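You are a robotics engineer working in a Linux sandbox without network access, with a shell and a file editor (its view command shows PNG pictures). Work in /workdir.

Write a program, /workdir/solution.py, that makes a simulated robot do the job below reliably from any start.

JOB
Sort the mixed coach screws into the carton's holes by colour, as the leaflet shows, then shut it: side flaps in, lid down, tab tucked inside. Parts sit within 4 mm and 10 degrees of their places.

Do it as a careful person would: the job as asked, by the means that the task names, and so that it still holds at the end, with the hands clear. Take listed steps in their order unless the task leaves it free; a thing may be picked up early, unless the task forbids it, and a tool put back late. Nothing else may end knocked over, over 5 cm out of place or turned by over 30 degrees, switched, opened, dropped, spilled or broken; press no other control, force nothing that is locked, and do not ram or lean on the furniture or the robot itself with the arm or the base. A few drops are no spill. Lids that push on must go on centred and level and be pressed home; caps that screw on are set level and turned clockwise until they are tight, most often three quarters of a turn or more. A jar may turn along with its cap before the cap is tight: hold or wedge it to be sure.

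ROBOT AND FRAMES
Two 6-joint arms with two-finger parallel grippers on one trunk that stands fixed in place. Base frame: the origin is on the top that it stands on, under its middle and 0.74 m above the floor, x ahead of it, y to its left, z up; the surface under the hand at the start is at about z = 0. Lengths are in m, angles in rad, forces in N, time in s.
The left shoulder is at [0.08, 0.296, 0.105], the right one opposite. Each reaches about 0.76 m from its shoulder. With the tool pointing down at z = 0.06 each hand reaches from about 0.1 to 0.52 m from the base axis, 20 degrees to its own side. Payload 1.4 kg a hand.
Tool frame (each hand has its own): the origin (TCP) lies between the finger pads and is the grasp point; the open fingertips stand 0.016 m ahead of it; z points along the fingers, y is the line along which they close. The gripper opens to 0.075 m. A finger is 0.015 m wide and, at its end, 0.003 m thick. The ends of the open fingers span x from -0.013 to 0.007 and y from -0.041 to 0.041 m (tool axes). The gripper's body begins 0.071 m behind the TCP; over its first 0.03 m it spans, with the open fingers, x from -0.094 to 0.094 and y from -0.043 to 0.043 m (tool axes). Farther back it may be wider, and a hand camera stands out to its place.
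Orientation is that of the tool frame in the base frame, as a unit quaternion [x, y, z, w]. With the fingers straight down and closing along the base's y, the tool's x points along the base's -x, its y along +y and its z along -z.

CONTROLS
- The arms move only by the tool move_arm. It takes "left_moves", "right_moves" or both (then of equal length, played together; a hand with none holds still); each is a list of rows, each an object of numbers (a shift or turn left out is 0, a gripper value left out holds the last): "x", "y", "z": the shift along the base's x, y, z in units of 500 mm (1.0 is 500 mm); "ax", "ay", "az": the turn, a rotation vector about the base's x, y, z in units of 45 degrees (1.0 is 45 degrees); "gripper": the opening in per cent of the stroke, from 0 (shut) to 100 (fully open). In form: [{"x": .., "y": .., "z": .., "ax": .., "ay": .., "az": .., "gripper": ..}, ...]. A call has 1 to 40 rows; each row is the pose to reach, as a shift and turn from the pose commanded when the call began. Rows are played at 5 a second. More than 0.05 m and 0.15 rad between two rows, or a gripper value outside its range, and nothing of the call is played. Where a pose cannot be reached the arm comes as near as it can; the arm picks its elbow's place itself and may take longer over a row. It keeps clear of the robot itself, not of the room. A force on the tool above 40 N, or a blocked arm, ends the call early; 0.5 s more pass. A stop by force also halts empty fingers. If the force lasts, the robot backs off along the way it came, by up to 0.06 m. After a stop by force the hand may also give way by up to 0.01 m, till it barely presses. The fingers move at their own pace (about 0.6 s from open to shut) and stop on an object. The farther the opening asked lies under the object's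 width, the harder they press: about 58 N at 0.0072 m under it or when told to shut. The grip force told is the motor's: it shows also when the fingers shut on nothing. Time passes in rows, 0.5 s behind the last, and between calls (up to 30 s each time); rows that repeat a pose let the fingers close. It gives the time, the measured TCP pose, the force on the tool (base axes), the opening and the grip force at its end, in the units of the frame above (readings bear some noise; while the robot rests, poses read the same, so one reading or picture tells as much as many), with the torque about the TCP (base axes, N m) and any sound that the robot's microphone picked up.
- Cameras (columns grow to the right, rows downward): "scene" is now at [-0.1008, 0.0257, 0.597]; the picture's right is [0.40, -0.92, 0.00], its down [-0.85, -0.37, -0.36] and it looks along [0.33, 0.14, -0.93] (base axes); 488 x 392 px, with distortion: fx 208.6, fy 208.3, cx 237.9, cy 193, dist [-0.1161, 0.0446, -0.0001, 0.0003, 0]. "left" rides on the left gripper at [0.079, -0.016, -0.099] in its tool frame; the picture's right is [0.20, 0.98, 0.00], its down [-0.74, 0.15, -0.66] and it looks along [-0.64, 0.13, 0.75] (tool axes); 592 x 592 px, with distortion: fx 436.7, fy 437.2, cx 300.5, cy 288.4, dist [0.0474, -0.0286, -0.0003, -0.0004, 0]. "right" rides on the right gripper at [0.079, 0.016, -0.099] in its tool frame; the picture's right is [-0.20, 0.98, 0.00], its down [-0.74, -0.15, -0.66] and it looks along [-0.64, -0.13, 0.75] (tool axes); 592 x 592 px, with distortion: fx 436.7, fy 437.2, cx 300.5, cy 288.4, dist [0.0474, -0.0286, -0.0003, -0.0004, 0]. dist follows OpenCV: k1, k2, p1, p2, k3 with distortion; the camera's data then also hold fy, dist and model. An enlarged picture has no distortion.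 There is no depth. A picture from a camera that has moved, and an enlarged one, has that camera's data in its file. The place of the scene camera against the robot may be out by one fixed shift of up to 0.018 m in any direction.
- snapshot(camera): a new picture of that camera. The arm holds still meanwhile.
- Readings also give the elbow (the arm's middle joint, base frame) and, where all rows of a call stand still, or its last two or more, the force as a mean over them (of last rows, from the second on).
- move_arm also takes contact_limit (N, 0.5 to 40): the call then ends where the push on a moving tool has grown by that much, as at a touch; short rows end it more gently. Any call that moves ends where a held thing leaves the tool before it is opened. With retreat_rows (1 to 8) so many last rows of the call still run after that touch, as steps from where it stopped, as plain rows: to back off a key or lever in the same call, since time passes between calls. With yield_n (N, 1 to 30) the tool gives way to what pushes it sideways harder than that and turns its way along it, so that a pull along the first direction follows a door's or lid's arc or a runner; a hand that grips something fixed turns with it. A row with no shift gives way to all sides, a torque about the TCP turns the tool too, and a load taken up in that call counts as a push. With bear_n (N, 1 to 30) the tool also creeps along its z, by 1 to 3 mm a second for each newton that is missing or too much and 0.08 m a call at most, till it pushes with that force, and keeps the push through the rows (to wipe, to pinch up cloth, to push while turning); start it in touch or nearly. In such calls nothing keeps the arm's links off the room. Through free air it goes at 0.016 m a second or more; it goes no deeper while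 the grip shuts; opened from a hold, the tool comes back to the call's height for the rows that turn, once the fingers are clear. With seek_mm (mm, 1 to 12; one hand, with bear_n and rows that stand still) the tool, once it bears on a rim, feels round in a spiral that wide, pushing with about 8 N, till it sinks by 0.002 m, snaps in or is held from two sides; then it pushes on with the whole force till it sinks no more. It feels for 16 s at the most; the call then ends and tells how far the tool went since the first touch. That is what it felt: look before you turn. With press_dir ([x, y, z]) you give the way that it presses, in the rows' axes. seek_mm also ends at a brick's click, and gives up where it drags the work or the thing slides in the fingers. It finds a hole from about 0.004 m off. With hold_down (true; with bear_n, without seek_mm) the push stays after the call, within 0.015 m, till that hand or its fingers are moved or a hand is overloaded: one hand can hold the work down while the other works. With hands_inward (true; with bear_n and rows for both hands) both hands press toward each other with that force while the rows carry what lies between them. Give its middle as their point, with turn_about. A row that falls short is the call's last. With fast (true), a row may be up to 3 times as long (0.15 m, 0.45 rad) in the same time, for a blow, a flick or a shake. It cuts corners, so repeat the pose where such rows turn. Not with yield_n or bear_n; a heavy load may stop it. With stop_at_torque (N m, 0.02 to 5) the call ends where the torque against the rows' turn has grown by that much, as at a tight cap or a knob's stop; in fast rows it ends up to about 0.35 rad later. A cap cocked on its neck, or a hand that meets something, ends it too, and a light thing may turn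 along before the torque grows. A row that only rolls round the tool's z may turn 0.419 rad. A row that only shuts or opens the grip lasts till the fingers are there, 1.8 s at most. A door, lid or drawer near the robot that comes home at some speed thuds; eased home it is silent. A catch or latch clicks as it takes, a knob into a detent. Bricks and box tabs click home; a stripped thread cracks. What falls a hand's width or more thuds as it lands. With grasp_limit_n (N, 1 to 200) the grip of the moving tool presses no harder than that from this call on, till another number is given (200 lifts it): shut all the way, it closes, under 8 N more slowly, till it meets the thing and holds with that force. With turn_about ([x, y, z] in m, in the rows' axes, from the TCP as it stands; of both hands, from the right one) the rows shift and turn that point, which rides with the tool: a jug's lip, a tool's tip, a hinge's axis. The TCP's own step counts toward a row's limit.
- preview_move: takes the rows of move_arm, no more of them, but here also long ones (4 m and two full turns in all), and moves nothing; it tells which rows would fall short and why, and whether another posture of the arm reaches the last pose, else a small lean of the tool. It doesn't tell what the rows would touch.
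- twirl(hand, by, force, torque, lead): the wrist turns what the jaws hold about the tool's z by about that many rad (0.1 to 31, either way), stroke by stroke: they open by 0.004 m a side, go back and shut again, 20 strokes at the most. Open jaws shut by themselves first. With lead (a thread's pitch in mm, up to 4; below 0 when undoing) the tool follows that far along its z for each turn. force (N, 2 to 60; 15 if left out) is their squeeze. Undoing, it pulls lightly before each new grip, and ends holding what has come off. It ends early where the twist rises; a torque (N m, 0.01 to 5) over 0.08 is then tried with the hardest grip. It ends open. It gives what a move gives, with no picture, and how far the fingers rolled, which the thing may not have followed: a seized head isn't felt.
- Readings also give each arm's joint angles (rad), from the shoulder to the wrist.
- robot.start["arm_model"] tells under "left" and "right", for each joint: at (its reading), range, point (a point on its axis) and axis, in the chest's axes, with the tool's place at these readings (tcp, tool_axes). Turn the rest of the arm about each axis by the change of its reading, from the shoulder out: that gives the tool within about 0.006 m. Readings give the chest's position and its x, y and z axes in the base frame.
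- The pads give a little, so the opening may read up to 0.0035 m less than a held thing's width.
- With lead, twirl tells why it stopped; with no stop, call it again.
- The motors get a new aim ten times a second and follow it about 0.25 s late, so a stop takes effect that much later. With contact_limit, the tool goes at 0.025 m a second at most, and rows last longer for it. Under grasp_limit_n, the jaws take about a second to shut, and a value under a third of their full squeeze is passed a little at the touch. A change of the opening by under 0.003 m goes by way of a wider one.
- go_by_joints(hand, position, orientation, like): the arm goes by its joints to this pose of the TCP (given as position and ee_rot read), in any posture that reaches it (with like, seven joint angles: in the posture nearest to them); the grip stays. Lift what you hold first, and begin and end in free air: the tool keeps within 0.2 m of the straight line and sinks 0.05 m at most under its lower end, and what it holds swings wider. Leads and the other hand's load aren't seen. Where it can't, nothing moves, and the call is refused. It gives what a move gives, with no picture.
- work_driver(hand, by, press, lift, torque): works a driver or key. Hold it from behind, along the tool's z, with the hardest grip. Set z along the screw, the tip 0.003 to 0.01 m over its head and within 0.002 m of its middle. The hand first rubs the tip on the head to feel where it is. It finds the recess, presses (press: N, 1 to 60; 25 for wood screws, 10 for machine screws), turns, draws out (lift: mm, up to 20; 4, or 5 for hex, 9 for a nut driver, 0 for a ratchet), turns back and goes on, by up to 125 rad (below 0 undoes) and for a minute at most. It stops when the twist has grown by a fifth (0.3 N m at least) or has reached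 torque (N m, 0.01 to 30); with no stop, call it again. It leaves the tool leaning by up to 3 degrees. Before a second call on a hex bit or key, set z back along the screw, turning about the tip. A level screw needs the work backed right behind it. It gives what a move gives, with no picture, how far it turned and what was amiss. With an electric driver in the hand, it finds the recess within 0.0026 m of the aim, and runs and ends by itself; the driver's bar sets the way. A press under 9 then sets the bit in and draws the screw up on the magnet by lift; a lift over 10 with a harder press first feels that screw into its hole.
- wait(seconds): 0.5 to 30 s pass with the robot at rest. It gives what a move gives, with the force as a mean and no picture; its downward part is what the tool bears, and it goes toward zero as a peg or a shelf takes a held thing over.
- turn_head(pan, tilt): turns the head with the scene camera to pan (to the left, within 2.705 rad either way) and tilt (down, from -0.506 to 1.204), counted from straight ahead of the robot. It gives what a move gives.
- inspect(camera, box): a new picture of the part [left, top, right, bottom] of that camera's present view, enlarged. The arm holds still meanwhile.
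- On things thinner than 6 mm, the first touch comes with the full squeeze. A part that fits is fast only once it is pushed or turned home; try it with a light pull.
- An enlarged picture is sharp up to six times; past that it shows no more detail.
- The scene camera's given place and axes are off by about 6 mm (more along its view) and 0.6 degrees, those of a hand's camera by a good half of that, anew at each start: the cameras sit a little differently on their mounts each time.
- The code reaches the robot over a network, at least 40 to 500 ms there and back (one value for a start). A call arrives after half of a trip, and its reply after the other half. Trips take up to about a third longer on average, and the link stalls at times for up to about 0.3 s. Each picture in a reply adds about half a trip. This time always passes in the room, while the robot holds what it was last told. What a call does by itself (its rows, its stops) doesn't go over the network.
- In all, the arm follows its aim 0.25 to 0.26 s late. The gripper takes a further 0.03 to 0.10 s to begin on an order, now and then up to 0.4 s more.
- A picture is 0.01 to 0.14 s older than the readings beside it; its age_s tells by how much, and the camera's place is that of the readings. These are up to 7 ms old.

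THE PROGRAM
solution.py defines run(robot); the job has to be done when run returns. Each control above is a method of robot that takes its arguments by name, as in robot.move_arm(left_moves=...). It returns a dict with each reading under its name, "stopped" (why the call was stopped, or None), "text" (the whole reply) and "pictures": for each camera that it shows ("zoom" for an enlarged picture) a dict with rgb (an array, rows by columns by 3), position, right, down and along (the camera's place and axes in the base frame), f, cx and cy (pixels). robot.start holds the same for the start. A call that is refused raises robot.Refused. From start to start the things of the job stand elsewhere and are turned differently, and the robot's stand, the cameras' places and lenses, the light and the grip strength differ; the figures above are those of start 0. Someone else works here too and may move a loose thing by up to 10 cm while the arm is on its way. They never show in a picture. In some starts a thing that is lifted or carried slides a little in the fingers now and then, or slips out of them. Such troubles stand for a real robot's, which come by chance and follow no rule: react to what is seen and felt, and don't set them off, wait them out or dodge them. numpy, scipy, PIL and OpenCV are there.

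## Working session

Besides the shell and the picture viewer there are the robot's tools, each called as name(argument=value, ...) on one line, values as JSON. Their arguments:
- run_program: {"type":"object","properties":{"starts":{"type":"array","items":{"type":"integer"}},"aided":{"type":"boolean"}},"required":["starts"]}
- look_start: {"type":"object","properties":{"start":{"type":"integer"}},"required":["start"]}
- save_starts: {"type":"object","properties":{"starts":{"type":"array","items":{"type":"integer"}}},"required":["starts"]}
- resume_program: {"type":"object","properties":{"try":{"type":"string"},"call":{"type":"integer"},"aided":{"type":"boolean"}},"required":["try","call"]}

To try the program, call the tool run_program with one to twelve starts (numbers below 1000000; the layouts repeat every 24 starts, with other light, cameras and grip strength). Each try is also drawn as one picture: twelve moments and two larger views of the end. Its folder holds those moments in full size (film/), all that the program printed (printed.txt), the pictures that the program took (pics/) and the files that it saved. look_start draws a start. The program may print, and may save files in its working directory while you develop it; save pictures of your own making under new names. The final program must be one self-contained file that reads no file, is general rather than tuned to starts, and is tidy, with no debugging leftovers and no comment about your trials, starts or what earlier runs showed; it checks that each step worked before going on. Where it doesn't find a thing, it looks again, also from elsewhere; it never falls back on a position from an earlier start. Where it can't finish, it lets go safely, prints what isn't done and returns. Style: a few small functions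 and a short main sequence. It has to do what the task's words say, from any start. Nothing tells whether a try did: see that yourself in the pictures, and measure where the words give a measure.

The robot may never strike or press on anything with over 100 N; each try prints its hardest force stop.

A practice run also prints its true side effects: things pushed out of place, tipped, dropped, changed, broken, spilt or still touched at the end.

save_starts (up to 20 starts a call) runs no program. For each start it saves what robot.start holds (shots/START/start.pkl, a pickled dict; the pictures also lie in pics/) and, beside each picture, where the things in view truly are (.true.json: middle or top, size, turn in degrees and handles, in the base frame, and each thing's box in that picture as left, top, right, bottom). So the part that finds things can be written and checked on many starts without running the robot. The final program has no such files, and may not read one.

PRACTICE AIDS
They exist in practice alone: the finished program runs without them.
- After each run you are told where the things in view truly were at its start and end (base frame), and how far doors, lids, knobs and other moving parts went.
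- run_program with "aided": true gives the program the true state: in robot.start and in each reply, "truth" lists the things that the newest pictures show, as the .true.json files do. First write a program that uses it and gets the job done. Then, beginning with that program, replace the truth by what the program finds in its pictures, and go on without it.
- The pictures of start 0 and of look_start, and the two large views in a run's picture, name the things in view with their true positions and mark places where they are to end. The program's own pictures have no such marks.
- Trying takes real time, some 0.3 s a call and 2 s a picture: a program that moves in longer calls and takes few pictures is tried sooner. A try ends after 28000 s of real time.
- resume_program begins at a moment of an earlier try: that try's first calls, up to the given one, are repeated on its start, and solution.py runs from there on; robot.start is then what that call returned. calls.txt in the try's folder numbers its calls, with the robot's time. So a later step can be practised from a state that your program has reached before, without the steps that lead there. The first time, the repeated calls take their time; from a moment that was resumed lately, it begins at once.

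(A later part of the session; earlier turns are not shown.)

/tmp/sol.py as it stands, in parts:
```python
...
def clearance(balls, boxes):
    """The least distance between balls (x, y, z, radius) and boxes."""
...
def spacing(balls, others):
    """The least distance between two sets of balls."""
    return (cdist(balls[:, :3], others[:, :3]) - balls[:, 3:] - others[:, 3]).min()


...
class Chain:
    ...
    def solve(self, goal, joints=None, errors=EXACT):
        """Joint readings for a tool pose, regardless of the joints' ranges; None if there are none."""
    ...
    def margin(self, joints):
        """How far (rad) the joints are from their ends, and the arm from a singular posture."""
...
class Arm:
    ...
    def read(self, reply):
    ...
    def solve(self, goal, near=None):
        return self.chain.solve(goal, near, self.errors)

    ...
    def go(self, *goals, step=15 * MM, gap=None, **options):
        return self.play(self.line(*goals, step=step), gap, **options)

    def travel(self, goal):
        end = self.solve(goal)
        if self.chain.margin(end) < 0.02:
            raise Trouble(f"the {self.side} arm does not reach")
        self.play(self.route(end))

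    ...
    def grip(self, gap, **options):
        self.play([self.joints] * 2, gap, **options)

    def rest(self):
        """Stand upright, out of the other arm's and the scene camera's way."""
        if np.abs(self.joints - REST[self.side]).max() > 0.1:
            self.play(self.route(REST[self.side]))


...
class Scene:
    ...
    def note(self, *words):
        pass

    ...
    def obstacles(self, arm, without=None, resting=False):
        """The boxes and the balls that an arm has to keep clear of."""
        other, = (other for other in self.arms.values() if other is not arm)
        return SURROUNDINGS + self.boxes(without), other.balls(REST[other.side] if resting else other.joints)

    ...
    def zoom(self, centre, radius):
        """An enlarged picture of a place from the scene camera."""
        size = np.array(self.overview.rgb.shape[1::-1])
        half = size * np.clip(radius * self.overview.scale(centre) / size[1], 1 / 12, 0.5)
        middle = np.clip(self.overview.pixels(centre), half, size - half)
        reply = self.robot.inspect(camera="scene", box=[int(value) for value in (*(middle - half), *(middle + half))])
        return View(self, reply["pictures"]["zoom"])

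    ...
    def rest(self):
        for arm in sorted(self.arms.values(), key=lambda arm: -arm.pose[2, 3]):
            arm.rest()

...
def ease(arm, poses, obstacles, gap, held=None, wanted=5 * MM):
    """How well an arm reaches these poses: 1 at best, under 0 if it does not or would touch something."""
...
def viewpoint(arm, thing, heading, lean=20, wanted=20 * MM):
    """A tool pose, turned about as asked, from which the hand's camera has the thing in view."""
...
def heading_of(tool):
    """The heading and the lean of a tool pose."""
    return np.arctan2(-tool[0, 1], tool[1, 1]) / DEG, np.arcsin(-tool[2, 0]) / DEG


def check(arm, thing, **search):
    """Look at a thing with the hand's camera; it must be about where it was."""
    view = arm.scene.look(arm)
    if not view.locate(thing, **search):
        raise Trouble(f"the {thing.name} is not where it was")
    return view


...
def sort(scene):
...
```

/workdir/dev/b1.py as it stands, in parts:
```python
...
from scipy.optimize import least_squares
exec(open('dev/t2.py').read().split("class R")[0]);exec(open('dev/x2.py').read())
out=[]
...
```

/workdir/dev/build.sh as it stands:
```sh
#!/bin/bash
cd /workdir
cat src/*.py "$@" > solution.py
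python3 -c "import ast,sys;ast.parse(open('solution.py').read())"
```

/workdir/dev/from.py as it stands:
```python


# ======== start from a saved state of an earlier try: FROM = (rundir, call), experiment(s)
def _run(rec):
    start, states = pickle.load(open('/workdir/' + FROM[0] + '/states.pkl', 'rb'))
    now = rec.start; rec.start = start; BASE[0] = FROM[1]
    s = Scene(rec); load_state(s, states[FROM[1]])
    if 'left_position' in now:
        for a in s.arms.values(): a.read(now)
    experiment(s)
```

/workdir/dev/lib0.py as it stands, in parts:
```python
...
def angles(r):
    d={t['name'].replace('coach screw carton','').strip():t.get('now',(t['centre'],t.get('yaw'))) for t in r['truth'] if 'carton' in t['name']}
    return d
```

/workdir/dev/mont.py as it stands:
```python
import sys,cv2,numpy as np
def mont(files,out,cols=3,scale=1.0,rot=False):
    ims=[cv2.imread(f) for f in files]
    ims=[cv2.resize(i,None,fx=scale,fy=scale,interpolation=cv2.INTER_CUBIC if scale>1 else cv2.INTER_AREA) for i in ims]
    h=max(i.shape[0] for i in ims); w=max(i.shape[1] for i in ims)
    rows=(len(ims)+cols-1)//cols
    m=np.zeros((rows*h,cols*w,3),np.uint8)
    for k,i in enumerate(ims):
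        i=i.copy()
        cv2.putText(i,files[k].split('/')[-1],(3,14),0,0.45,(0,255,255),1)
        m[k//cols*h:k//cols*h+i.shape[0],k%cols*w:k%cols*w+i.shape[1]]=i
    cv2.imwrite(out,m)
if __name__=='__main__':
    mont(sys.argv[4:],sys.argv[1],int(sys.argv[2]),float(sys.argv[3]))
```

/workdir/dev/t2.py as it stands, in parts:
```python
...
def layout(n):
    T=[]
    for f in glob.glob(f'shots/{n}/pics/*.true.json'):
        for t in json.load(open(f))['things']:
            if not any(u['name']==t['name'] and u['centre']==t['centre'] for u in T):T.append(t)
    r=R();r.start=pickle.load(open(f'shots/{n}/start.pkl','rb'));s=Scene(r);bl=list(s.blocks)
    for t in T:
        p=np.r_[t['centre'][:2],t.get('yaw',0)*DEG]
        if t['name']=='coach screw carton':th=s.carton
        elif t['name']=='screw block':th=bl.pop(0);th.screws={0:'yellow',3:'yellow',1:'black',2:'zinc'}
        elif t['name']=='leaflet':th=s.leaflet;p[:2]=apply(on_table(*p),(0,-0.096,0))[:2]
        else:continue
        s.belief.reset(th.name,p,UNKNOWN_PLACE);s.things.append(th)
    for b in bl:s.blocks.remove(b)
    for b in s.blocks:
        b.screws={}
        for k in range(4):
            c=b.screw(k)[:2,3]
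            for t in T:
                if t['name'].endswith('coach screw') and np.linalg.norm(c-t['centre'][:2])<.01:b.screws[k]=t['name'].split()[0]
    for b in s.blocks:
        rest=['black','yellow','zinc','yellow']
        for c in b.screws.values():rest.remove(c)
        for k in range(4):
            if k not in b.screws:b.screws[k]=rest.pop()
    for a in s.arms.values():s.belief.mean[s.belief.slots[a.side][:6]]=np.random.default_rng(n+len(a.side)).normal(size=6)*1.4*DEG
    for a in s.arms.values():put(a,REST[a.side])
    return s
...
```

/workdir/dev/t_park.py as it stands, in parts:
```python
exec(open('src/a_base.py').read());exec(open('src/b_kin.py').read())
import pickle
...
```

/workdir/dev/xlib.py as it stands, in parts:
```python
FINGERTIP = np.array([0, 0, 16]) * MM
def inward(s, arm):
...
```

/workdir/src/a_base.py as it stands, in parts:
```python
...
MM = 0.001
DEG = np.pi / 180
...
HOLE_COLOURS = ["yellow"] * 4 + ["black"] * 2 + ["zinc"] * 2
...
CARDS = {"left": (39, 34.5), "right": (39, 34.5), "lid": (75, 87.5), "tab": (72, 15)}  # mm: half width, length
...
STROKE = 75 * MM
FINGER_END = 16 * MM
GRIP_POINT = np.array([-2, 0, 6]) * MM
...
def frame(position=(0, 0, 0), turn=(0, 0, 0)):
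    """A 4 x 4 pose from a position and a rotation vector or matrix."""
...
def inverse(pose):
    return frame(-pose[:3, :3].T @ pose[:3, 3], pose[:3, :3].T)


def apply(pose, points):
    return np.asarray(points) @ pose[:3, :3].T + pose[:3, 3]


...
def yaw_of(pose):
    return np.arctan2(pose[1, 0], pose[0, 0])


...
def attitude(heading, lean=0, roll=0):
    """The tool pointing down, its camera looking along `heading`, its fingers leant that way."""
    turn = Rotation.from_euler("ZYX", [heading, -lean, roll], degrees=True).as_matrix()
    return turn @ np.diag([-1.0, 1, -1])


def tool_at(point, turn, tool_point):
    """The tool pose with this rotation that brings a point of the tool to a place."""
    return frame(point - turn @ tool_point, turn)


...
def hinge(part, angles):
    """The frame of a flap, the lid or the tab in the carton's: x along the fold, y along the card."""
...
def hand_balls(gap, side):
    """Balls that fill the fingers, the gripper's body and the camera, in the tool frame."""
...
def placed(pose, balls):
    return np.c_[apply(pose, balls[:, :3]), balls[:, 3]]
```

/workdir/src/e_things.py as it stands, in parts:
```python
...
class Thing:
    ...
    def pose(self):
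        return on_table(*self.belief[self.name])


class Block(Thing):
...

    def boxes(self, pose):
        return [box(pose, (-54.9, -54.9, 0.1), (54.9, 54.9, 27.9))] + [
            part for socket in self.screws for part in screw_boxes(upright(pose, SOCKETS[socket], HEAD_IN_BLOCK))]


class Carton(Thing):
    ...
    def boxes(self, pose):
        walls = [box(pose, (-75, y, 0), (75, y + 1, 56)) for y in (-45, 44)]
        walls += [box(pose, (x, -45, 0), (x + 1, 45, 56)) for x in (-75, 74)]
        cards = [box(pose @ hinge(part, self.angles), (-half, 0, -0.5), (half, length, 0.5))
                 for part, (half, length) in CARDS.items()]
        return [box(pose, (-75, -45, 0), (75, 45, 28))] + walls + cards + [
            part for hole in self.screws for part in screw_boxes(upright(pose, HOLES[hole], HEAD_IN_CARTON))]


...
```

View /workdir/dev/v.png

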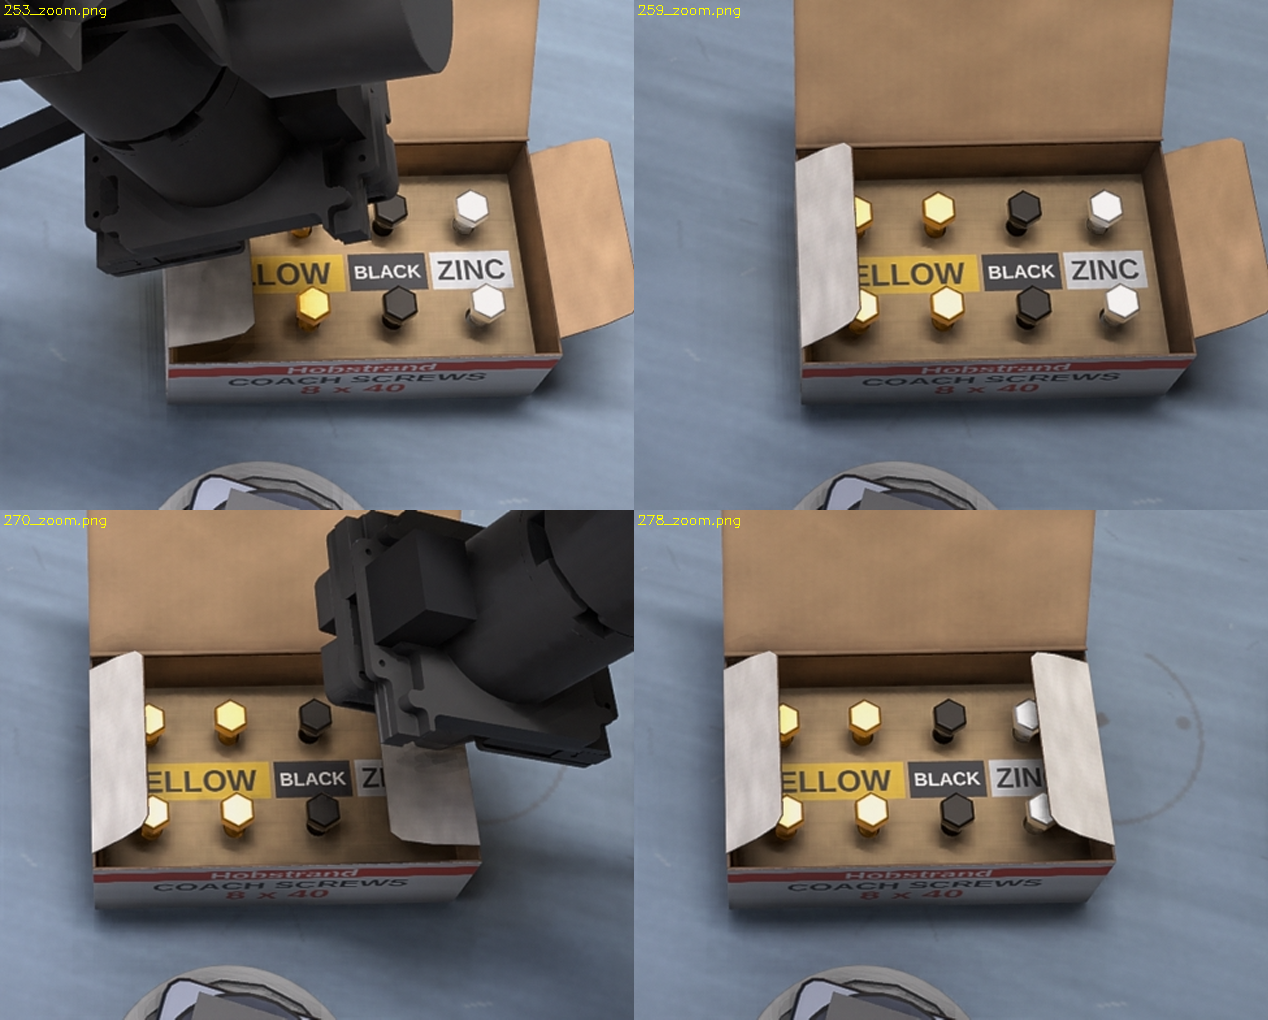

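```bash
cd /workdir; cat > src/i_shut.py <<'E'


# ---------------------------------------------------------------- shutting

def touching(arm, part, angle, spot, turn):
    """The pose of the shut hand that touches a card at this angle, its tip over a spot (mm) of the card."""
    carton = arm.scene.carton
    card = carton.pose @ hinge(part, {**carton.angles, part: angle})
    tool = tool_at(apply(card, np.array([*spot, 0]) * MM), turn, FINGERTIP)
    balls = placed(inverse(card) @ tool, hand_balls(0, arm.side))
    half = np.array(CARDS[part]) * (MM, MM / 2)
    aside = np.linalg.norm(np.maximum(np.abs(balls[:, :2] - (0, half[1])) - half, 0), axis=1)
    over = aside < balls[:, 3]
    return frame(card[:3, 2] * (np.sqrt(balls[over, 3] ** 2 - aside[over] ** 2) - balls[over, 2]).max()) @ tool


def sweep(arm, part, end, spot, turn):
    """The poses that bring the hand behind a card and push it along its arc."""
    start = arm.scene.carton.angles[part] + 8 / CARDS[part][1] / DEG
    poses = [touching(arm, part, angle, spot, turn) for angle in np.linspace(start, end, 12)]
    return [poses[0] @ frame((0, 0, -40 * MM))] + poses
E
python3 - <<'E'
s=open('src/a_base.py').read()
s=s.replace("FINGER_END = 16 * MM","FINGERTIP = np.array([0, 0, 16]) * MM")
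open('src/a_base.py','w').write(s)
s=open('src/e_things.py').read()
s=s.replace("""    def boxes(self, pose):
        walls""","""    def boxes(self, pose, without=()):
        walls""").replace("for part, (half, length) in CARDS.items()]","for part, (half, length) in CARDS.items() if part not in without]")
open('src/e_things.py','w').write(s)
s=open('dev/t2.py').read()
s=s.replace("s.belief.mean[s.belief.slots[a.side][:6]]=np.random.default_rng(n+len(a.side)).normal(size=6)*1.4*DEG","s.belief.mean[s.belief.slots[a.side][:6]]=np.random.default_rng(n+len(a.side)).normal(size=6)*1.3*DEG")
open('dev/t2.py','w').write(s)
E
grep -n FINGER_END src/*.py
cat > dev/t3.py <<'E'
import sys; sys.argv,args=sys.argv[:1],sys.argv[1:]
exec(open('dev/t2.py').read().split("if __name__")[0])
for n in map(int,args):
    s=layout(n);c=s.carton
    for b in s.blocks:b.screws={}
    c.screws=dict(enumerate(HOLE_COLOURS));t0=time.time()
    print(n,np.round(s.belief['carton']*(1000,1000,1/DEG)),np.round(s.belief['leaflet']*(1000,1000,1/DEG)))
    for part,spots,end in(('left',[(0,24)],10),('right',[(0,24)],10),('lid',[(-60,75),(0,75),(60,75)],12)):
        for arm in s.arms.values():
            ok=[]
            ob=s.obstacles(arm,without=c,resting=True);ob=(ob[0]+c.boxes(c.pose,(part,) if part!='lid' else CARDS),ob[1])
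            for h,lean,roll,spot in itertools.product(range(-180,180,30),(0,15,30,45),(-20,0,20),spots):
                turn=attitude(yaw_of(c.pose)/DEG+h,lean,roll)
                p=touching(arm,part,c.angles[part],spot,turn);card=c.pose@hinge(part,c.angles)
                steep=np.degrees(np.arctan2(apply(inverse(card)@p,FINGERTIP)[2]/MM-2.5,CARDS[part][1]-spot[1]))
                if steep>60 or arm.chain.margin(arm.solve(p))<.03:continue
                P=sweep(arm,part,end,spot,turn)
                e=ease(arm,P[:2]+P[3:-1:3],ob,0,wanted=10*MM)
                if e>.6:ok.append((round(steep),h,lean,roll,spot[0]))
            ok.sort()
            print('  ',part,arm.side,len(ok),ok[:4],[o for o in ok if o[3]==0][:3])
        c.angles[part]=45
E
time python3 dev/t3.py 1 0 10 2>&1 | cut -c1-220
```

```text
1 [131.  16. -71.] [332. 379. -88.]
   left left 17 [(35, -90, 30, 20, 0), (36, -90, 15, 20, 0), (36, -60, 45, 20, 0), (36, 60, 45, -20, 0)] [(50, 30, 45, 0, 0), (52, -60, 45, 0, 0), (56, -60, 30, 0, 0)]
   left right 0 [] []
   right left 0 [] []
   right right 13 [(43, 60, 0, 20, 0), (43, 90, 15, 20, 0), (43, 90, 30, 20, 0), (48, -150, 45, -20, 0)] [(53, -180, 45, 0, 0)]
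   lid left 42 [(29, -30, 45, -20, -60), (32, 0, 15, -20, -60), (32, 0, 15, -20, 0), (32, 0, 15, -20, 60)] [(45, -60, 45, 0, -60), (47, -30, 45, 0, -60), (47, -30, 45, 0, 0)]
   lid right 16 [(32, -180, 45, 20, 60), (45, 150, 30, 20, -60), (45, 150, 30, 20, 0), (45, 150, 45, 20, -60)] [(47, -150, 45, 0, 60), (50, -180, 15, 0, -60), (50, -180, 15, 0, 0)]
0 [175. 140. -73.] [324. 440. -99.]
   left left 0 [] []
   left right 0 [] []
   right left 1 [(59, 0, 0, 20, 0)] []
   right right 21 [(39, 120, 45, 20, 0), (43, 60, 0, 20, 0), (43, 90, 15, 20, 0), (43, 90, 30, 20, 0)] [(53, -180, 45, 0, 0), (55, -150, 45, 0, 0), (55, 150, 45, 0, 0)]
   lid left 18 [(32, 0, 30, -20, -60), (43, 30, 15, -20, -60), (43, 30, 15, -20, 0), (43, 60, 0, -20, -60)] [(50, -30, 30, 0, -60), (50, -30, 30, 0, 0), (50, 0, 15, 0, -60)]
   lid right 5 [(45, 150, 30, 20, -60), (45, 150, 45, 20, -60), (52, -180, 45, 0, -60), (52, 120, 15, 20, -60)] [(52, -180, 45, 0, -60), (53, -180, 30, 0, -60)]
10 [187. 148. -87.] [334. 430. -91.]
   left left 2 [(40, 120, 0, -20, 0), (58, 120, 0, 0, 0)] [(58, 120, 0, 0, 0)]
   left right 0 [] []
   right left 2 [(54, 30, 0, 20, 0), (59, 0, 0, 20, 0)] []
   right right 18 [(39, -120, 45, -20, 0), (39, 120, 45, 20, 0), (43, 60, 0, 20, 0), (43, 90, 15, 20, 0)] [(53, -180, 45, 0, 0), (55, -150, 45, 0, 0), (55, 150, 45, 0, 0)]
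   lid left 9 [(45, 30, 30, -20, 0), (50, 0, 15, 0, -60), (50, 0, 15, 0, 0), (52, 60, 15, -20, 60)] [(50, 0, 15, 0, -60), (50, 0, 15, 0, 0), (53, 0, 30, 0, -60)]
   lid right 14 [(32, -180, 45, 20, -60), (32, -180, 45, 20, 0), (45, 150, 30, 20, -60), (45, 150, 30, 20, 0)] [(47, -150, 45, 0, -60), (47, -150, 45, 0, 0), (52, -180, 45, 0, -60)]
real	0m23.080s
user	0m23.138s
sys	0m0.097s
```

```bash
cd /workdir; cat > dev/t4.py <<'E'
import sys; sys.argv,args=sys.argv[:1],sys.argv[1:]
exec(open('dev/t2.py').read().split("if __name__")[0])
def why(arm,P,ob,gap=0):
    out=[];q=None
    for k,p in enumerate(P):
        q=arm.solve(p,q)
        if q is None:return 'noIK%d'%k
        m=arm.chain.margin(q)
        if m<.1:
            d=np.minimum(q-arm.chain.low,arm.chain.high-q)
            return 'J%s@%d %.2f'%(d.argmin()+1 if abs(d.min()-m)<1e-9 else 's',k,m)
        b=arm.balls(q,gap)
        cs=[clearance(b[1:],[x]) for x in ob[0]]
        if min(cs)<.006:return 'box%d@%d'%(np.argmin(cs),k)
        if spacing(b,ob[1])<.006:return 'other@%d'%k
        if spacing(b[12:],b[:5])<.006:return 'self@%d'%k
    return 'OK'
if __name__=='__main__':
  for n in map(int,args):
    s=layout(n);c=s.carton
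    for b in s.blocks:b.screws={}
    part='left'
    for arm in s.arms.values():
        ob=s.obstacles(arm,without=c,resting=True);print(len(ob[0]),[t.name for t in s.things]);ob=(ob[0]+c.boxes(c.pose,(part,)),ob[1])
        for h in range(-180,180,30):
          row=[]
          for lean,roll in itertools.product((0,20,40),(-20,0,20)):
            turn=attitude(yaw_of(c.pose)/DEG+h,lean,roll);spot=(0,24)
            p=touching(arm,part,c.angles[part],spot,turn);card=c.pose@hinge(part,c.angles)
            steep=np.degrees(np.arctan2(apply(inverse(card)@p,FINGERTIP)[2]/MM-2.5,CARDS[part][1]-spot[1]))
            row.append('%-16s'%('-' if steep>62 else '%d %s'%(steep,why(arm,sweep(arm,part,10,spot,turn),ob))))
          print('%4d'%h,''.join(row))
E
python3 dev/t4.py 0; python3 - <<'E'
import pickle,numpy as np
s=pickle.load(open('/workdir/shots/0/start.pkl','rb'));print(np.round(s['arm_model']['left']['range'],2))
E
```

```text
10 ['carton', 'first block', 'leaflet', 'second block']
-180 55 box3@0       54 box0@0       55 J4@0 -0.05   -               -               -               -               -               -               
-150 -               57 J6@0 -0.78   44 J4@0 -0.11   -               -               -               -               -               -               
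-120 -               57 J6@0 -0.47   39 J6@0 -0.44   -               -               50 J6@0 -0.79   -               -               59 J6@0 -0.88   
 -90 -               55 J6@0 -0.03   34 J6@0 -0.62   -               55 J6@0 -0.78   35 J6@0 -1.00   -               58 J6@0 -0.94   34 J6@0 -1.05   
 -60 -               -               60 J4@0 -0.02   -               -               51 J6@0 -0.59   -               54 J6@0 -0.54   36 J6@0 -0.88   
 -30 -               -               -               -               -               -               57 J6@0 -0.21   54 J6@0 -0.31   39 J6@0 -0.81   
   0 -               -               -               -               -               -               53 J4@0 -0.12   52 J4@0 -0.21   53 J6@0 -0.70   
  30 -               -               -               -               -               -               39 J4@0 -0.18   54 J4@0 -0.45   57 J4@0 -0.29   
  60 60 self@0       -               -               51 J4@0 0.10    -               -               36 J4@0 -0.42   54 J4@0 -0.31   -               
  90 34 self@0       55 self@0       -               35 self@0       55 box3@0       -               34 J6@0 -0.93   58 J6@0 -0.59   -               
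 120 39 J4@0 0.08    57 self@1       -               50 J4@0 -0.07   -               -               59 J6@0 -0.96   -               -               
 150 44 J4@0 0.04    57 box0@0       -               -               -               -               -               -               -               
10 ['carton', 'first block', 'leaflet', 'second block']
-180 55 noIK0        54 noIK0        55 noIK0        -               -               -               -               -               -               
-150 -               57 noIK0        44 noIK0        -               -               -               -               -               -               
-120 -               57 noIK0        39 noIK0        -               -               50 noIK0        -               -               59 noIK0        
 -90 -               55 noIK0        34 noIK0        -               55 noIK0        35 noIK0        -               58 noIK0        34 noIK0        
 -60 -               -               60 noIK0        -               -               51 noIK0        -               54 noIK0        36 noIK0        
 -30 -               -               -               -               -               -               57 noIK0        54 noIK0        39 noIK0        
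   0 -               -               -               -               -               -               53 noIK0        52 noIK0        53 noIK0        
  30 -               -               -               -               -               -               39 noIK0        54 noIK0        57 noIK0        
  60 60 noIK0        -               -               51 noIK0        -               -               36 noIK0        54 noIK0        -               
  90 34 noIK0        55 noIK0        -               35 noIK0        55 noIK0        -               34 noIK0        58 noIK0        -               
 120 39 noIK0        57 noIK0        -               50 noIK0        -               -               59 noIK0        -               -               
 150 44 noIK0        57 noIK0        -               -               -               -               -               -               -               
[[-2.58  3.02]
 [-1.54  2.06]
 [ 0.    0.  ]
 [ 0.03  3.05]
 [-1.54  1.54]
 [ 0.03  3.11]
 [-2.06  2.06]]
```

```bash
cd /workdir; cat > src/i_shut.py <<'E'


# ---------------------------------------------------------------- shutting

def touching(arm, part, angle, spot, turn, finger):
    """The tool pose in which a finger touches a card at this angle, with its tip over a spot (mm) of the card.

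    `finger` is where that finger stands along the tool's y; 0 means both, shut.
    """
    carton, balls = arm.scene.carton, hand_balls(2 * abs(finger), arm.side)
    card = carton.pose @ hinge(part, {**carton.angles, part: angle})
    tool = tool_at(apply(card, np.array([*spot, 0]) * MM), turn, FINGERTIP + (0, finger, 0))
    balls = placed(inverse(card) @ tool, balls[(balls[:, 1] * finger >= 0) & (balls[:, 2] > -50 * MM)])
    half = np.array(CARDS[part]) * (MM, MM / 2)
    aside = np.linalg.norm(np.maximum(np.abs(balls[:, :2] - (0, half[1])) - half, 0), axis=1)
    over = aside < balls[:, 3]
    return frame(card[:3, 2] * (np.sqrt(balls[over, 3] ** 2 - aside[over] ** 2) - balls[over, 2]).max()) @ tool


def sweep(arm, part, end, *way):
    """The poses that bring a finger behind a card and push it along its arc."""
    start = arm.scene.carton.angles[part] + 8 / CARDS[part][1] / DEG
    poses = [touching(arm, part, angle, *way) for angle in np.linspace(start, end, 12)]
    return [poses[0] @ frame((0, 0, -30 * MM))] + poses
E
cat > dev/t3.py <<'E'
import sys; sys.argv,args=sys.argv[:1],sys.argv[1:]
exec(open('dev/t2.py').read().split("if __name__")[0])
for n in map(int,args):
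    s=layout(n);c=s.carton
    for b in s.blocks:b.screws={}
    c.screws=dict(enumerate(HOLE_COLOURS));t0=time.time()
    print(n,np.round(s.belief['carton']*(1000,1000,1/DEG)),np.round(s.belief['leaflet']*(1000,1000,1/DEG)))
    for part,spots,end in(('left',[(0,24),(-20,24),(20,24)],10),):
        for arm in s.arms.values():
            ok=[]
            ob=s.obstacles(arm,without=c,resting=True);ob=(ob[0]+c.boxes(c.pose,(part,) if part!='lid' else CARDS),ob[1])
            for h,lean,roll,spot,f in itertools.product(range(-180,180,30),(-10,0,15,30,45),(-15,0,15),spots,(0,.035,-.035)):
                turn=attitude(yaw_of(c.pose)/DEG+h,lean,roll)
                p=touching(arm,part,c.angles[part],spot,turn,f);card=c.pose@hinge(part,c.angles)
                steep=np.degrees(np.arctan2(apply(inverse(card)@p,FINGERTIP+(0,f,0))[2]/MM-2.5,CARDS[part][1]-spot[1]))
                if steep>58 or arm.chain.margin(arm.solve(p))<.03:continue
                P=sweep(arm,part,end,spot,turn,f)
                e=ease(arm,P[:2]+P[3::3],ob,2*abs(f),wanted=8*MM)
                if e>.6:ok.append((round(steep),h,lean,roll,spot[0],round(f*1000)))
            ok.sort()
            print('  ',part,arm.side,len(ok),ok[:3],[o for o in ok if o[3]==0 and o[4]==0][:3])
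        c.angles[part]=45
E
(python3 dev/t3.py $(seq 0 11) > /tmp/a.txt &  python3 dev/t3.py $(seq 12 23) > /tmp/b.txt; wait); cat /tmp/a.txt /tmp/b.txt | grep -v 'right 0' | cut -c1-200
```

```text
0 [175. 140. -73.] [324. 440. -99.]
   left left 12 [(16, 90, 0, -15, 20, 35), (17, 90, 15, -15, 0, 35), (34, 90, 0, 0, 20, 35)] [(35, 90, 30, 0, 0, 35), (36, 90, 15, 0, 0, 35)]
1 [131.  16. -71.] [332. 379. -88.]
   left left 102 [(16, -90, 0, 15, -20, -35), (17, -90, 15, 15, -20, -35), (17, -90, 15, 15, 0, -35)] [(35, -90, 30, 0, 0, -35), (36, -90, 15, 0, 0, -35), (50, 30, 45, 0, 0, -35)]
   left right 2 [(56, 90, 15, 0, -20, -35), (56, 90, 15, 0, -20, 0)] []
2 [178. 186. -80.] [333. 331. -86.]
   left left 13 [(34, 90, 0, 0, 20, 35), (35, 90, 30, 0, -20, 35), (36, 90, 15, 0, 0, 35)] [(36, 90, 15, 0, 0, 35), (57, 150, 0, 0, 0, 0)]
3 [190. 147. -85.] [328. 348. -91.]
   left left 49 [(16, 90, 0, -15, 20, 35), (17, 90, 15, -15, 0, 35), (17, 90, 15, -15, 20, 35)] [(35, 90, 30, 0, 0, 35), (36, 90, 15, 0, 0, 35), (45, 150, -10, 0, 0, 0)]
4 [183. 137. -88.] [334. 346. -87.]
   left left 54 [(16, 90, 0, -15, 20, 35), (17, 90, 15, -15, 0, 35), (17, 90, 15, -15, 20, 35)] [(34, 90, 45, 0, 0, 35), (35, 90, 30, 0, 0, 35), (36, 90, 15, 0, 0, 35)]
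5 [215.  52. -90.] [339. 278. -94.]
   left left 180 [(16, 90, 0, -15, 20, 35), (17, 90, 15, -15, 0, 35), (17, 90, 15, -15, 20, 35)] [(34, 90, 45, 0, 0, 35), (35, 90, 30, 0, 0, 35), (36, 90, 15, 0, 0, 35)]
   left right 22 [(34, 90, 45, 0, -20, 35), (34, 90, 45, 0, 0, 35), (34, 90, 45, 0, 20, 35)] [(34, 90, 45, 0, 0, 35), (35, -90, -10, 0, 0, -35), (35, 90, 30, 0, 0, 35)]
6 [ 205.  175. -119.] [335. 458. -90.]
   left left 142 [(16, 90, 0, -15, 20, 35), (17, 90, 15, -15, 0, 35), (28, 60, 45, -15, -20, 35)] [(36, 90, 15, 0, 0, 35), (40, -150, -10, 0, 0, -35), (43, -180, -10, 0, 0, -35)]
7 [213. 132. -84.] [317. 343. -90.]
   left left 85 [(16, 90, 0, -15, 20, 35), (17, 90, 15, -15, 0, 35), (17, 90, 15, -15, 20, 35)] [(34, 90, 45, 0, 0, 35), (35, 90, 30, 0, 0, 35), (36, 90, 15, 0, 0, 35)]
   left right 1 [(52, 120, 45, -15, 0, 35)] []
8 [146. 111. -96.] [338. 383. -90.]
   left left 49 [(16, 90, 0, -15, 20, 35), (17, 90, 15, -15, 0, 35), (17, 90, 15, -15, 20, 35)] [(34, 90, 45, 0, 0, 35), (35, 90, 30, 0, 0, 35), (36, 90, 15, 0, 0, 35)]
9 [ 160.  153. -110.] [338. 438. -91.]
   left left 63 [(30, 120, 15, -15, 0, 35), (30, 120, 15, -15, 20, 35), (34, 90, 0, 0, 20, 35)] [(36, 90, 15, 0, 0, 35), (43, -180, -10, 0, 0, 0), (45, -150, -10, 0, 0, 35)]
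10 [187. 148. -87.] [334. 430. -91.]
   left left 45 [(16, 90, 0, -15, 20, 35), (17, 90, 15, -15, 0, 35), (17, 90, 15, -15, 20, 35)] [(35, 90, 30, 0, 0, 35), (36, 90, 15, 0, 0, 35), (56, 90, 15, 0, 0, 0)]
11 [148.  41. -91.] [349. 265. -90.]
   left left 126 [(16, -90, 0, 15, 0, -35), (16, -90, 0, 15, 20, -35), (16, 90, 0, -15, 20, 35)] [(34, -90, 0, 0, 0, -35), (35, -90, -10, 0, 0, -35), (45, 150, -10, 0, 0, 0)]
   left right 12 [(34, -90, 0, 0, -20, -35), (34, -90, 0, 0, 0, -35), (34, 90, 0, 0, 20, 35)] [(34, -90, 0, 0, 0, -35), (35, 90, 30, 0, 0, 35), (36, 90, 15, 0, 0, 35)]
12 [137.  65. -98.] [341. 262. -86.]
   left left 106 [(16, 90, 0, -15, 20, 35), (17, -90, -10, 15, 0, -35), (17, -90, -10, 15, 20, -35)] [(35, 90, 30, 0, 0, 35), (36, 90, 15, 0, 0, 35), (39, 0, 45, 0, 0, 0)]
13 [167. 109. -95.] [354. 407. -90.]
   left left 71 [(16, 90, 0, -15, 20, 35), (17, 90, 15, -15, 0, 35), (17, 90, 15, -15, 20, 35)] [(34, 90, 45, 0, 0, 35), (35, 90, 30, 0, 0, 35), (36, 90, 15, 0, 0, 35)]
14 [124.  98. -73.] [355. 341. -90.]
   left left 14 [(16, -90, 0, 15, -20, -35), (16, -90, 0, 15, 0, -35), (16, -90, 0, 15, 20, -35)] [(34, -90, 0, 0, 0, -35)]
15 [178. 154. -82.] [265. 342. -94.]
   left left 23 [(16, 90, 0, -15, 20, 35), (17, 90, 15, -15, 0, 35), (21, 90, 30, -15, -20, 35)] [(35, 90, 30, 0, 0, 35), (36, 90, 15, 0, 0, 35), (56, 90, 15, 0, 0, 0)]
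16 [ 200.  159. -112.] [319. 395. -88.]
   left left 130 [(16, 90, 0, -15, 20, 35), (17, 90, 15, -15, 0, 35), (30, 120, 15, -15, 0, 35)] [(36, 90, 15, 0, 0, 35), (43, -180, -10, 0, 0, -35), (43, -180, -10, 0, 0, 0)]
17 [ 146.  102. -102.] [276. 334. -84.]
   left left 75 [(16, 90, 0, -15, 20, 35), (17, 90, 15, -15, 0, 35), (17, 90, 15, -15, 20, 35)] [(34, 90, 45, 0, 0, 35), (35, 90, 30, 0, 0, 35), (36, 90, 15, 0, 0, 35)]
18 [ 181.  177. -109.] [307. 475. -96.]
   left left 81 [(30, 120, 15, -15, 0, 35), (30, 120, 15, -15, 20, 35), (34, 150, -10, -15, 20, 35)] [(43, -180, -10, 0, 0, 0), (45, -150, -10, 0, 0, 0), (45, -150, -10, 0, 0, 35)]
19 [188.  31. -70.] [304. 318. -81.]
   left left 174 [(16, -90, 0, 15, -20, -35), (16, -90, 0, 15, 0, -35), (16, -90, 0, 15, 20, -35)] [(34, -90, 0, 0, 0, -35), (35, -90, -10, 0, 0, -35), (36, -90, 15, 0, 0, -35)]
   left right 19 [(30, 120, 15, -15, 0, 35), (35, 90, 30, 0, -20, 35), (36, 90, 15, 0, 0, 35)] [(36, 90, 15, 0, 0, 35), (55, 90, 30, 0, 0, 0), (56, 90, 15, 0, 0, -35)]
20 [120.  91. -98.] [320. 344. -92.]
   left left 45 [(16, 90, 0, -15, 20, 35), (17, 90, 15, -15, 0, 35), (17, 90, 15, -15, 20, 35)] [(34, -90, 0, 0, 0, -35), (35, 90, 30, 0, 0, 35), (36, 90, 15, 0, 0, 35)]
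21 [131.  71. -77.] [341. 335. -92.]
   left left 53 [(16, -90, 0, 15, -20, -35), (16, -90, 0, 15, 0, -35), (16, 90, 0, -15, 20, 35)] [(34, -90, 0, 0, 0, -35), (36, 30, 45, 0, 0, 35), (55, 30, 30, 0, 0, 35)]
   left right 2 [(36, 90, 15, 0, 0, 35), (36, 90, 15, 0, 20, 35)] [(36, 90, 15, 0, 0, 35)]
22 [148. 111. -98.] [345. 342. -90.]
   left left 52 [(16, 90, 0, -15, 20, 35), (17, 90, 15, -15, 0, 35), (17, 90, 15, -15, 20, 35)] [(34, 90, 45, 0, 0, 35), (35, 90, 30, 0, 0, 35), (36, 90, 15, 0, 0, 35)]
23 [ 184.  106. -104.] [305. 370. -82.]
   left left 119 [(16, 90, 0, -15, 20, 35), (17, 90, 15, -15, 0, 35), (17, 90, 15, -15, 20, 35)] [(34, 90, 45, 0, 0, 35), (35, 90, 30, 0, 0, 35), (36, 90, 15, 0, 0, 35)]
```

```bash
cd /workdir; cat >> src/i_shut.py <<'E'


def best_way(arm, part, end, spots):
    """How an arm best folds a card: the spot, the tool's rotation and the finger."""
    scene, carton, ways = arm.scene, arm.scene.carton, []
    boxes, balls = scene.obstacles(arm, without=carton, resting=True)
    obstacles = boxes + carton.boxes(carton.pose, CARDS if part == "lid" else (part,)), balls
    card = inverse(carton.pose @ hinge(part, carton.angles))
    for heading, lean, roll, spot, finger in itertools.product(
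            range(-180, 180, 30), (-10, 0, 15, 30, 45), (0, -15, 15), spots, (0,) if part == "lid" else (0, -0.035, 0.035)):
        way = spot, attitude(yaw_of(carton.pose) / DEG + heading, lean, roll), finger
        tip = apply(card @ touching(arm, part, carton.angles[part], *way), FINGERTIP + (0, finger, 0)) / MM
        slant = np.arctan2(tip[2] - 2.5, CARDS[part][1] - tip[1]) / DEG  # between the finger and the card
        if slant < 58:
            ways.append((max(slant, 30) + abs(spot[0]) / 10 + abs(roll) / 5, way))
    best = (0, None)
    for _, way in sorted(ways, key=lambda way: way[0]):
        if arm.chain.margin(arm.solve(touching(arm, part, end, *way))) > 0.03:
            poses = sweep(arm, part, end, *way)
            best = max(best, (ease(arm, poses, obstacles, 2 * abs(way[2]), wanted=8 * MM), way), key=lambda way: way[0])
            if best[0] > 0.9:
                break
    return best


def fold_flap(scene, part):
    arm, carton = scene.arms[part], scene.carton
    score, way = best_way(arm, part, 8, [(0, 24), (-20, 24), (20, 24)])
    scene.note("way", part, score, way[0], way[2], heading_of(frame(turn=way[1])))
    arm.grip(2 * abs(way[2]))
    arm.travel(viewpoint(arm, carton, heading_of(frame(turn=way[1]))[0]))
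    check(arm, carton)
    poses = sweep(arm, part, 8, *way)
    arm.travel(poses[0])
    arm.go(*poses[1:], step=8 * MM)
    scene.note("a", part)
    arm.go(arm.pose @ frame((0, 0, -40 * MM)))
    carton.angles[part] = 48
    scene.note("a", part)
E
cat > dev/xlib.py <<'E'
def inward(s, arm):
    return yaw_of(s.carton.pose) / DEG + (0 if arm.side == 'left' else 180)
def shot(s, r=100):
    return s.zoom(apply(s.carton.pose, (0, 0, .05)), r * MM)
def local(s, arm, p=FINGERTIP):
    return apply(inverse(s.carton.pose) @ arm.pose, p) / MM
E
cat > dev/x1.py <<'E'
FROM = ('runs/017_start1', 205)
def experiment(s):
    s.note('a', 'begin')
    for side in ('left', 'right'):
        fold_flap(s, side)
        if side == 'left': s.arms[side].rest()
    arm = s.arms['right']
    arm.grip(0)
    arm.travel(viewpoint(arm, s.carton, inward(s, arm)))
    check(arm, s.carton)
    way = (35, 75), attitude(inward(s, arm), 20), 0
    poses = sweep(arm, 'lid', 12, *way)
    arm.travel(poses[0]); arm.go(poses[1])
    for angs in ([128, 120, 110], [100, 90, 80], [70, 60], [50, 40], [30, 20], [12]):
        arm.go(*[touching(arm, 'lid', a, *way) for a in angs], step=8 * MM)
        s.note('a', angs[-1], local(s, arm), arm.force)
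    shot(s)
    for a in (20, 30, 40, 50, 60, 70):
        arm.go(touching(arm, 'lid', a, *way))
        s.note('a', a, local(s, arm), arm.force)
    s.carton.angles['lid'] = 55
    arm.rest()
    shot(s)
E
dev/build.sh dev/dbg.py dev/from.py dev/xlib.py dev/x1.py
```

```text
(no output)
```

resume_program(try="runs/017_start1", call=205, aided=true)

```text
start 1: the program ran to its end; ended at 401 s after 35 calls; force stops 0; side effects: none; picture: runs/021_start1/film.png
truly, at the start (base frame, m): coach screw carton middle [0.131, 0.016, 0.028], turned -71.0 degrees; yellow coach screw middle [0.171, 0.312, 0.029], turned -53.0 degrees; yellow coach screw middle [0.241, 0.303, 0.029], turned -53.0 degrees; yellow coach screw middle [0.189, -0.247, 0.029], turned -78.0 degrees; yellow coach screw middle [0.227, -0.188, 0.029], turned -78.0 degrees; black coach screw middle [0.202, 0.272, 0.029], turned -53.0 degrees; black coach screw middle [0.238, -0.237, 0.029], turned -78.0 degrees; zinc coach screw middle [0.211, 0.342, 0.029], turned -53.0 degrees; zinc coach screw middle [0.178, -0.199, 0.029], turned -78.0 degrees; leaflet middle [0.428, 0.382, 0.133], turned -88.0 degrees; screw block middle [0.206, 0.307, 0.014], turned -53.0 degrees; screw block middle [0.208, -0.218, 0.014], turned -78.0 degrees; coach screw carton tab middle [0.222, 0.047, 0.132], turned to 36.0 degrees (shut 5.0, open 100.0); coach screw carton lid middle [0.199, 0.039, 0.092], turned to 128.0 degrees (shut 0.0, open 200.0); left coach screw carton flap middle [0.102, 0.097, 0.069], turned to 132.0 degrees (shut 0.0, open 200.0); right coach screw carton flap middle [0.159, -0.067, 0.068], turned to 138.0 degrees (shut 0.0, open 200.0)
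truly, at the end (base frame, m): coach screw carton middle [0.102, -0.022, 0.028], turned -89.0 degrees; yellow coach screw middle [0.082, 0.029, 0.027], turned 150.0 degrees; yellow coach screw middle [0.122, 0.029, 0.027], turned 148.0 degrees; yellow coach screw middle [0.082, -0.005, 0.027], turned -89.0 degrees; yellow coach screw middle [0.122, -0.005, 0.027], turned -29.0 degrees; black coach screw middle [0.123, -0.039, 0.027], turned 147.0 degrees; black coach screw middle [0.083, -0.039, 0.027], turned -30.0 degrees; zinc coach screw middle [0.084, -0.073, 0.027], turned 150.0 degrees; zinc coach screw middle [0.124, -0.072, 0.027], turned -29.0 degrees; leaflet middle [0.428, 0.382, 0.133], turned -88.0 degrees; screw block middle [0.206, 0.307, 0.014], turned -53.0 degrees; screw block middle [0.207, -0.218, 0.014], turned -78.0 degrees; coach screw carton tab middle [0.104, -0.022, 0.136], turned to 29.8 degrees (shut 5.0, open 100.0); right coach screw carton flap middle [0.103, -0.084, 0.068], turned to 41.8 degrees (shut 0.0, open 200.0); coach screw carton lid middle [0.129, -0.021, 0.097], turned to 64.5 degrees (shut 0.0, open 200.0)
truly, parts that move: coach screw carton tab turns from 5 (shut) to 100 (open) degrees: 36 at the start, 28.5 to 36 on the way, 29.8 at the end; coach screw carton lid turns from 0 (shut) to 200 (open) degrees: 128 at the start, 46.8 to 129.4 on the way, 64.5 at the end; left coach screw carton flap turns from 0 (shut) to 200 (open) degrees: 132 at the start, 9.6 to 132.1 on the way, 40.1 at the end; right coach screw carton flap turns from 0 (shut) to 200 (open) degrees: 138 at the start, 8.8 to 138.1 on the way, 41.8 at the end
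```

```bash
cd /workdir; R=$(ls -d runs/* | tail -1); cat $R/notes.txt | cut -c1-220; python3 dev/mont.py dev/v.png 2 1.3 $(ls $R/pics/*zoom.png | tail -2)
```

```text
#205 t0 a begin C[132  13] -71.0 R 138.1 tab 36.0
#205 t0 way left 1 [0 24] -0.035 [-157 15]
#209 t341 locate left carton 94 1 0.809 prior err [-5.51  0.36] -0.2
#211 t347 a left C[132  13] -71.0 L 9.8 R 138.1 lid 129.3 tab 36.0
#212 t348 a left C[132  13] -71.0 L 49.5 R 138.1 lid 129.3 tab 36.0
#214 t355 way right 1 [0 24] -0.035 [22.7 15]
#217 t361 locate right carton 94 1 0.817 prior err [-6.56 -0.68] -0.3
#219 t368 a right C[132  13] -71.0 L 49.7 R 8.8 lid 129.4 tab 36.0
#220 t369 a right C[132  13] -71.0 L 49.7 R 48.4 lid 129.4 tab 36.0
#223 t374 locate right carton 66 0.985 0.891 prior err [-6.04 -0.33] -0.2
#226 t380 a 110 [-37.29  79.8  120.3 ] [-0.5  1.2  0.4] C[132  13] -71.0 L 49.7 R 48.7 lid 108.4 tab 28.5
#227 t382 a 80 [-33.71  35.59 132.5 ] [1.2 2.1 1.1] C[132  13] -71.0 L 49.7 R 48.7 lid 79.2 tab 28.6
#228 t383 a 60 [-37.16  15.73 127.5 ] [0.5 1.4 1.3] C[128  13] -69.0 L 49.5 R 48.8 lid 67.2 tab 28.6
#229 t385 a 40 [-37.85  -5.46 111.53] [2.  1.6 3.3] C[107   5] -59.0 L 48.8 R 48.5 lid 66.9 tab 28.7
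#230 t387 a 20 [-44.99  -5.16 100.75] [5.4 0.9 6.1] C[107   5] -59.0 L 47.2 R 47.1 lid 65.8 tab 28.8
#231 t388 a 12 [-47.54  -7.22  94.26] [ 9.5  1.  14.2] C[107   5] -59.0 L 42.9 R 42.9 lid 63.6 tab 28.8
#233 t390 a 20 [-51.53  -5.85  83.97] [10.2  2.7 10.3] C[107   5] -59.0 L 38.7 R 38.7 lid 62.1 tab 28.9
#234 t391 a 30 [-49.99  -7.43  83.55] [10.5  7.1  4.6] C[106   4] -60.0 tilt 1 L 36.4 R 36.4 lid 60.9 tab 28.9
#235 t392 a 40 [ -3.49 -19.16  95.48] [11.9  2.8  9.8] C[ 97 -19] -84.0 tilt 7 L 33.7 R 33.7 lid 58.7 tab 29.0
#236 t393 a 50 [ -1.36 -43.75 113.47] [ 3.8 -1.7  1.5] C[ 98 -23] -89.0 tilt 26 L 27.1 R 27.1 lid 54.4 tab 29.0
#237 t395 a 60 [-38.9  -23.93 117.73] [-1.4 -1.5 -0.9] C[102 -22] -89.0 L 20.7 R 20.7 lid 46.8 tab 29.7
#238 t396 a 70 [-36.23  23.31 130.15] [-0.8 -0.2 -0.6] C[102 -22] -89.0 L 40.1 R 40.1 lid 63.7 tab 29.8
real 96 s cpu 6
```

```bash
cd /workdir
python3 - <<'E'
s=open('src/i_shut.py').read()
s=s.replace("""    arm.go(*poses[1:], step=8 * MM)
    scene.note("a", part)
    arm.go(arm.pose @ frame((0, 0, -40 * MM)))
    carton.angles[part] = 48
""","""    arm.go(*poses[1:], step=8 * MM)
    arm.go(touching(arm, part, -8, *way), step=1.5 * MM)
    scene.note("a", part)
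    arm.go(touching(arm, part, 45, *way), step=2 * MM)
    scene.note("a", part)
    arm.go(arm.pose @ frame((0, 0, -30 * MM)))
    carton.angles[part] = 36
""").replace("part, 8,","part, 12,")
open('src/i_shut.py','w').write(s)
s=open('dev/x1.py').read()
s=s[:s.index("    for angs in")]+"""    for angs in ([128, 120, 110], [100, 90, 80], [70], [64], [60], [56], [52], [48], [44]):
        arm.go(*[touching(arm, 'lid', a, *way) for a in angs], step=8 * MM if len(angs) > 1 else 2 * MM)
        s.note('a', angs[-1], local(s, arm), arm.force)
"""
open('dev/x1.py','w').write(s)
E
dev/build.sh dev/dbg.py dev/from.py dev/xlib.py dev/x1.py
```

```text
(no output)
```

resume_program(try="runs/017_start1", call=205, aided=true)

```text
start 1: the program ran to its end; ended at 402 s after 33 calls; force stops 0; side effects: sc carton lid is still touched; picture: runs/022_start1/film.png
truly, at the start (base frame, m): coach screw carton middle [0.131, 0.016, 0.028], turned -71.0 degrees; yellow coach screw middle [0.171, 0.312, 0.029], turned -53.0 degrees; yellow coach screw middle [0.241, 0.303, 0.029], turned -53.0 degrees; yellow coach screw middle [0.189, -0.247, 0.029], turned -78.0 degrees; yellow coach screw middle [0.227, -0.188, 0.029], turned -78.0 degrees; black coach screw middle [0.202, 0.272, 0.029], turned -53.0 degrees; black coach screw middle [0.238, -0.237, 0.029], turned -78.0 degrees; zinc coach screw middle [0.211, 0.342, 0.029], turned -53.0 degrees; zinc coach screw middle [0.178, -0.199, 0.029], turned -78.0 degrees; leaflet middle [0.428, 0.382, 0.133], turned -88.0 degrees; screw block middle [0.206, 0.307, 0.014], turned -53.0 degrees; screw block middle [0.208, -0.218, 0.014], turned -78.0 degrees; coach screw carton tab middle [0.222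, 0.047, 0.132], turned to 36.0 degrees (shut 5.0, open 100.0); coach screw carton lid middle [0.199, 0.039, 0.092], turned to 128.0 degrees (shut 0.0, open 200.0); left coach screw carton flap middle [0.102, 0.097, 0.069], turned to 132.0 degrees (shut 0.0, open 200.0); right coach screw carton flap middle [0.159, -0.067, 0.068], turned to 138.0 degrees (shut 0.0, open 200.0)
truly, at the end (base frame, m): coach screw carton middle [0.109, 0.009, 0.028], turned -59.0 degrees; yellow coach screw middle [0.065, 0.042, 0.027], turned -178.0 degrees; yellow coach screw middle [0.099, 0.063, 0.027], turned -178.0 degrees; yellow coach screw middle [0.083, 0.012, 0.027], turned -58.0 degrees; yellow coach screw middle [0.117, 0.034, 0.027], turned 1.0 degrees; black coach screw middle [0.135, 0.004, 0.027], turned -178.0 degrees; black coach screw middle [0.1, -0.017, 0.027], turned 2.0 degrees; zinc coach screw middle [0.118, -0.046, 0.027], turned -177.0 degrees; zinc coach screw middle [0.152, -0.024, 0.027], turned 3.0 degrees; coach screw carton tab middle [0.107, 0.007, 0.134], turned to 29.8 degrees (shut 5.0, open 100.0); coach screw carton lid middle [0.13, 0.022, 0.096], turned to 61.7 degrees (shut 0.0, open 200.0); left coach screw carton flap middle [0.077, 0.061, 0.066], turned to 36.7 degrees (shut 0.0, open 200.0); right coach screw carton flap middle [0.141, -0.044, 0.066], turned to 36.7 degrees (shut 0.0, open 200.0); screw block middle [0.207, -0.218, 0.014], turned -78.0 degrees; screw block middle [0.206, 0.307, 0.014], turned -53.0 degrees; leaflet middle [0.428, 0.382, 0.133], turned -88.0 degrees
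truly, parts that move: coach screw carton tab turns from 5 (shut) to 100 (open) degrees: 36 at the start, 29.3 to 36 on the way, 29.8 at the end; coach screw carton lid turns from 0 (shut) to 200 (open) degrees: 128 at the start, 61.7 to 129.6 on the way, 61.7 at the end; left coach screw carton flap turns from 0 (shut) to 200 (open) degrees: 132 at the start, -0 to 132.1 on the way, 36.7 at the end; right coach screw carton flap turns from 0 (shut) to 200 (open) degrees: 138 at the start, -0 to 138.1 on the way, 36.7 at the end
```

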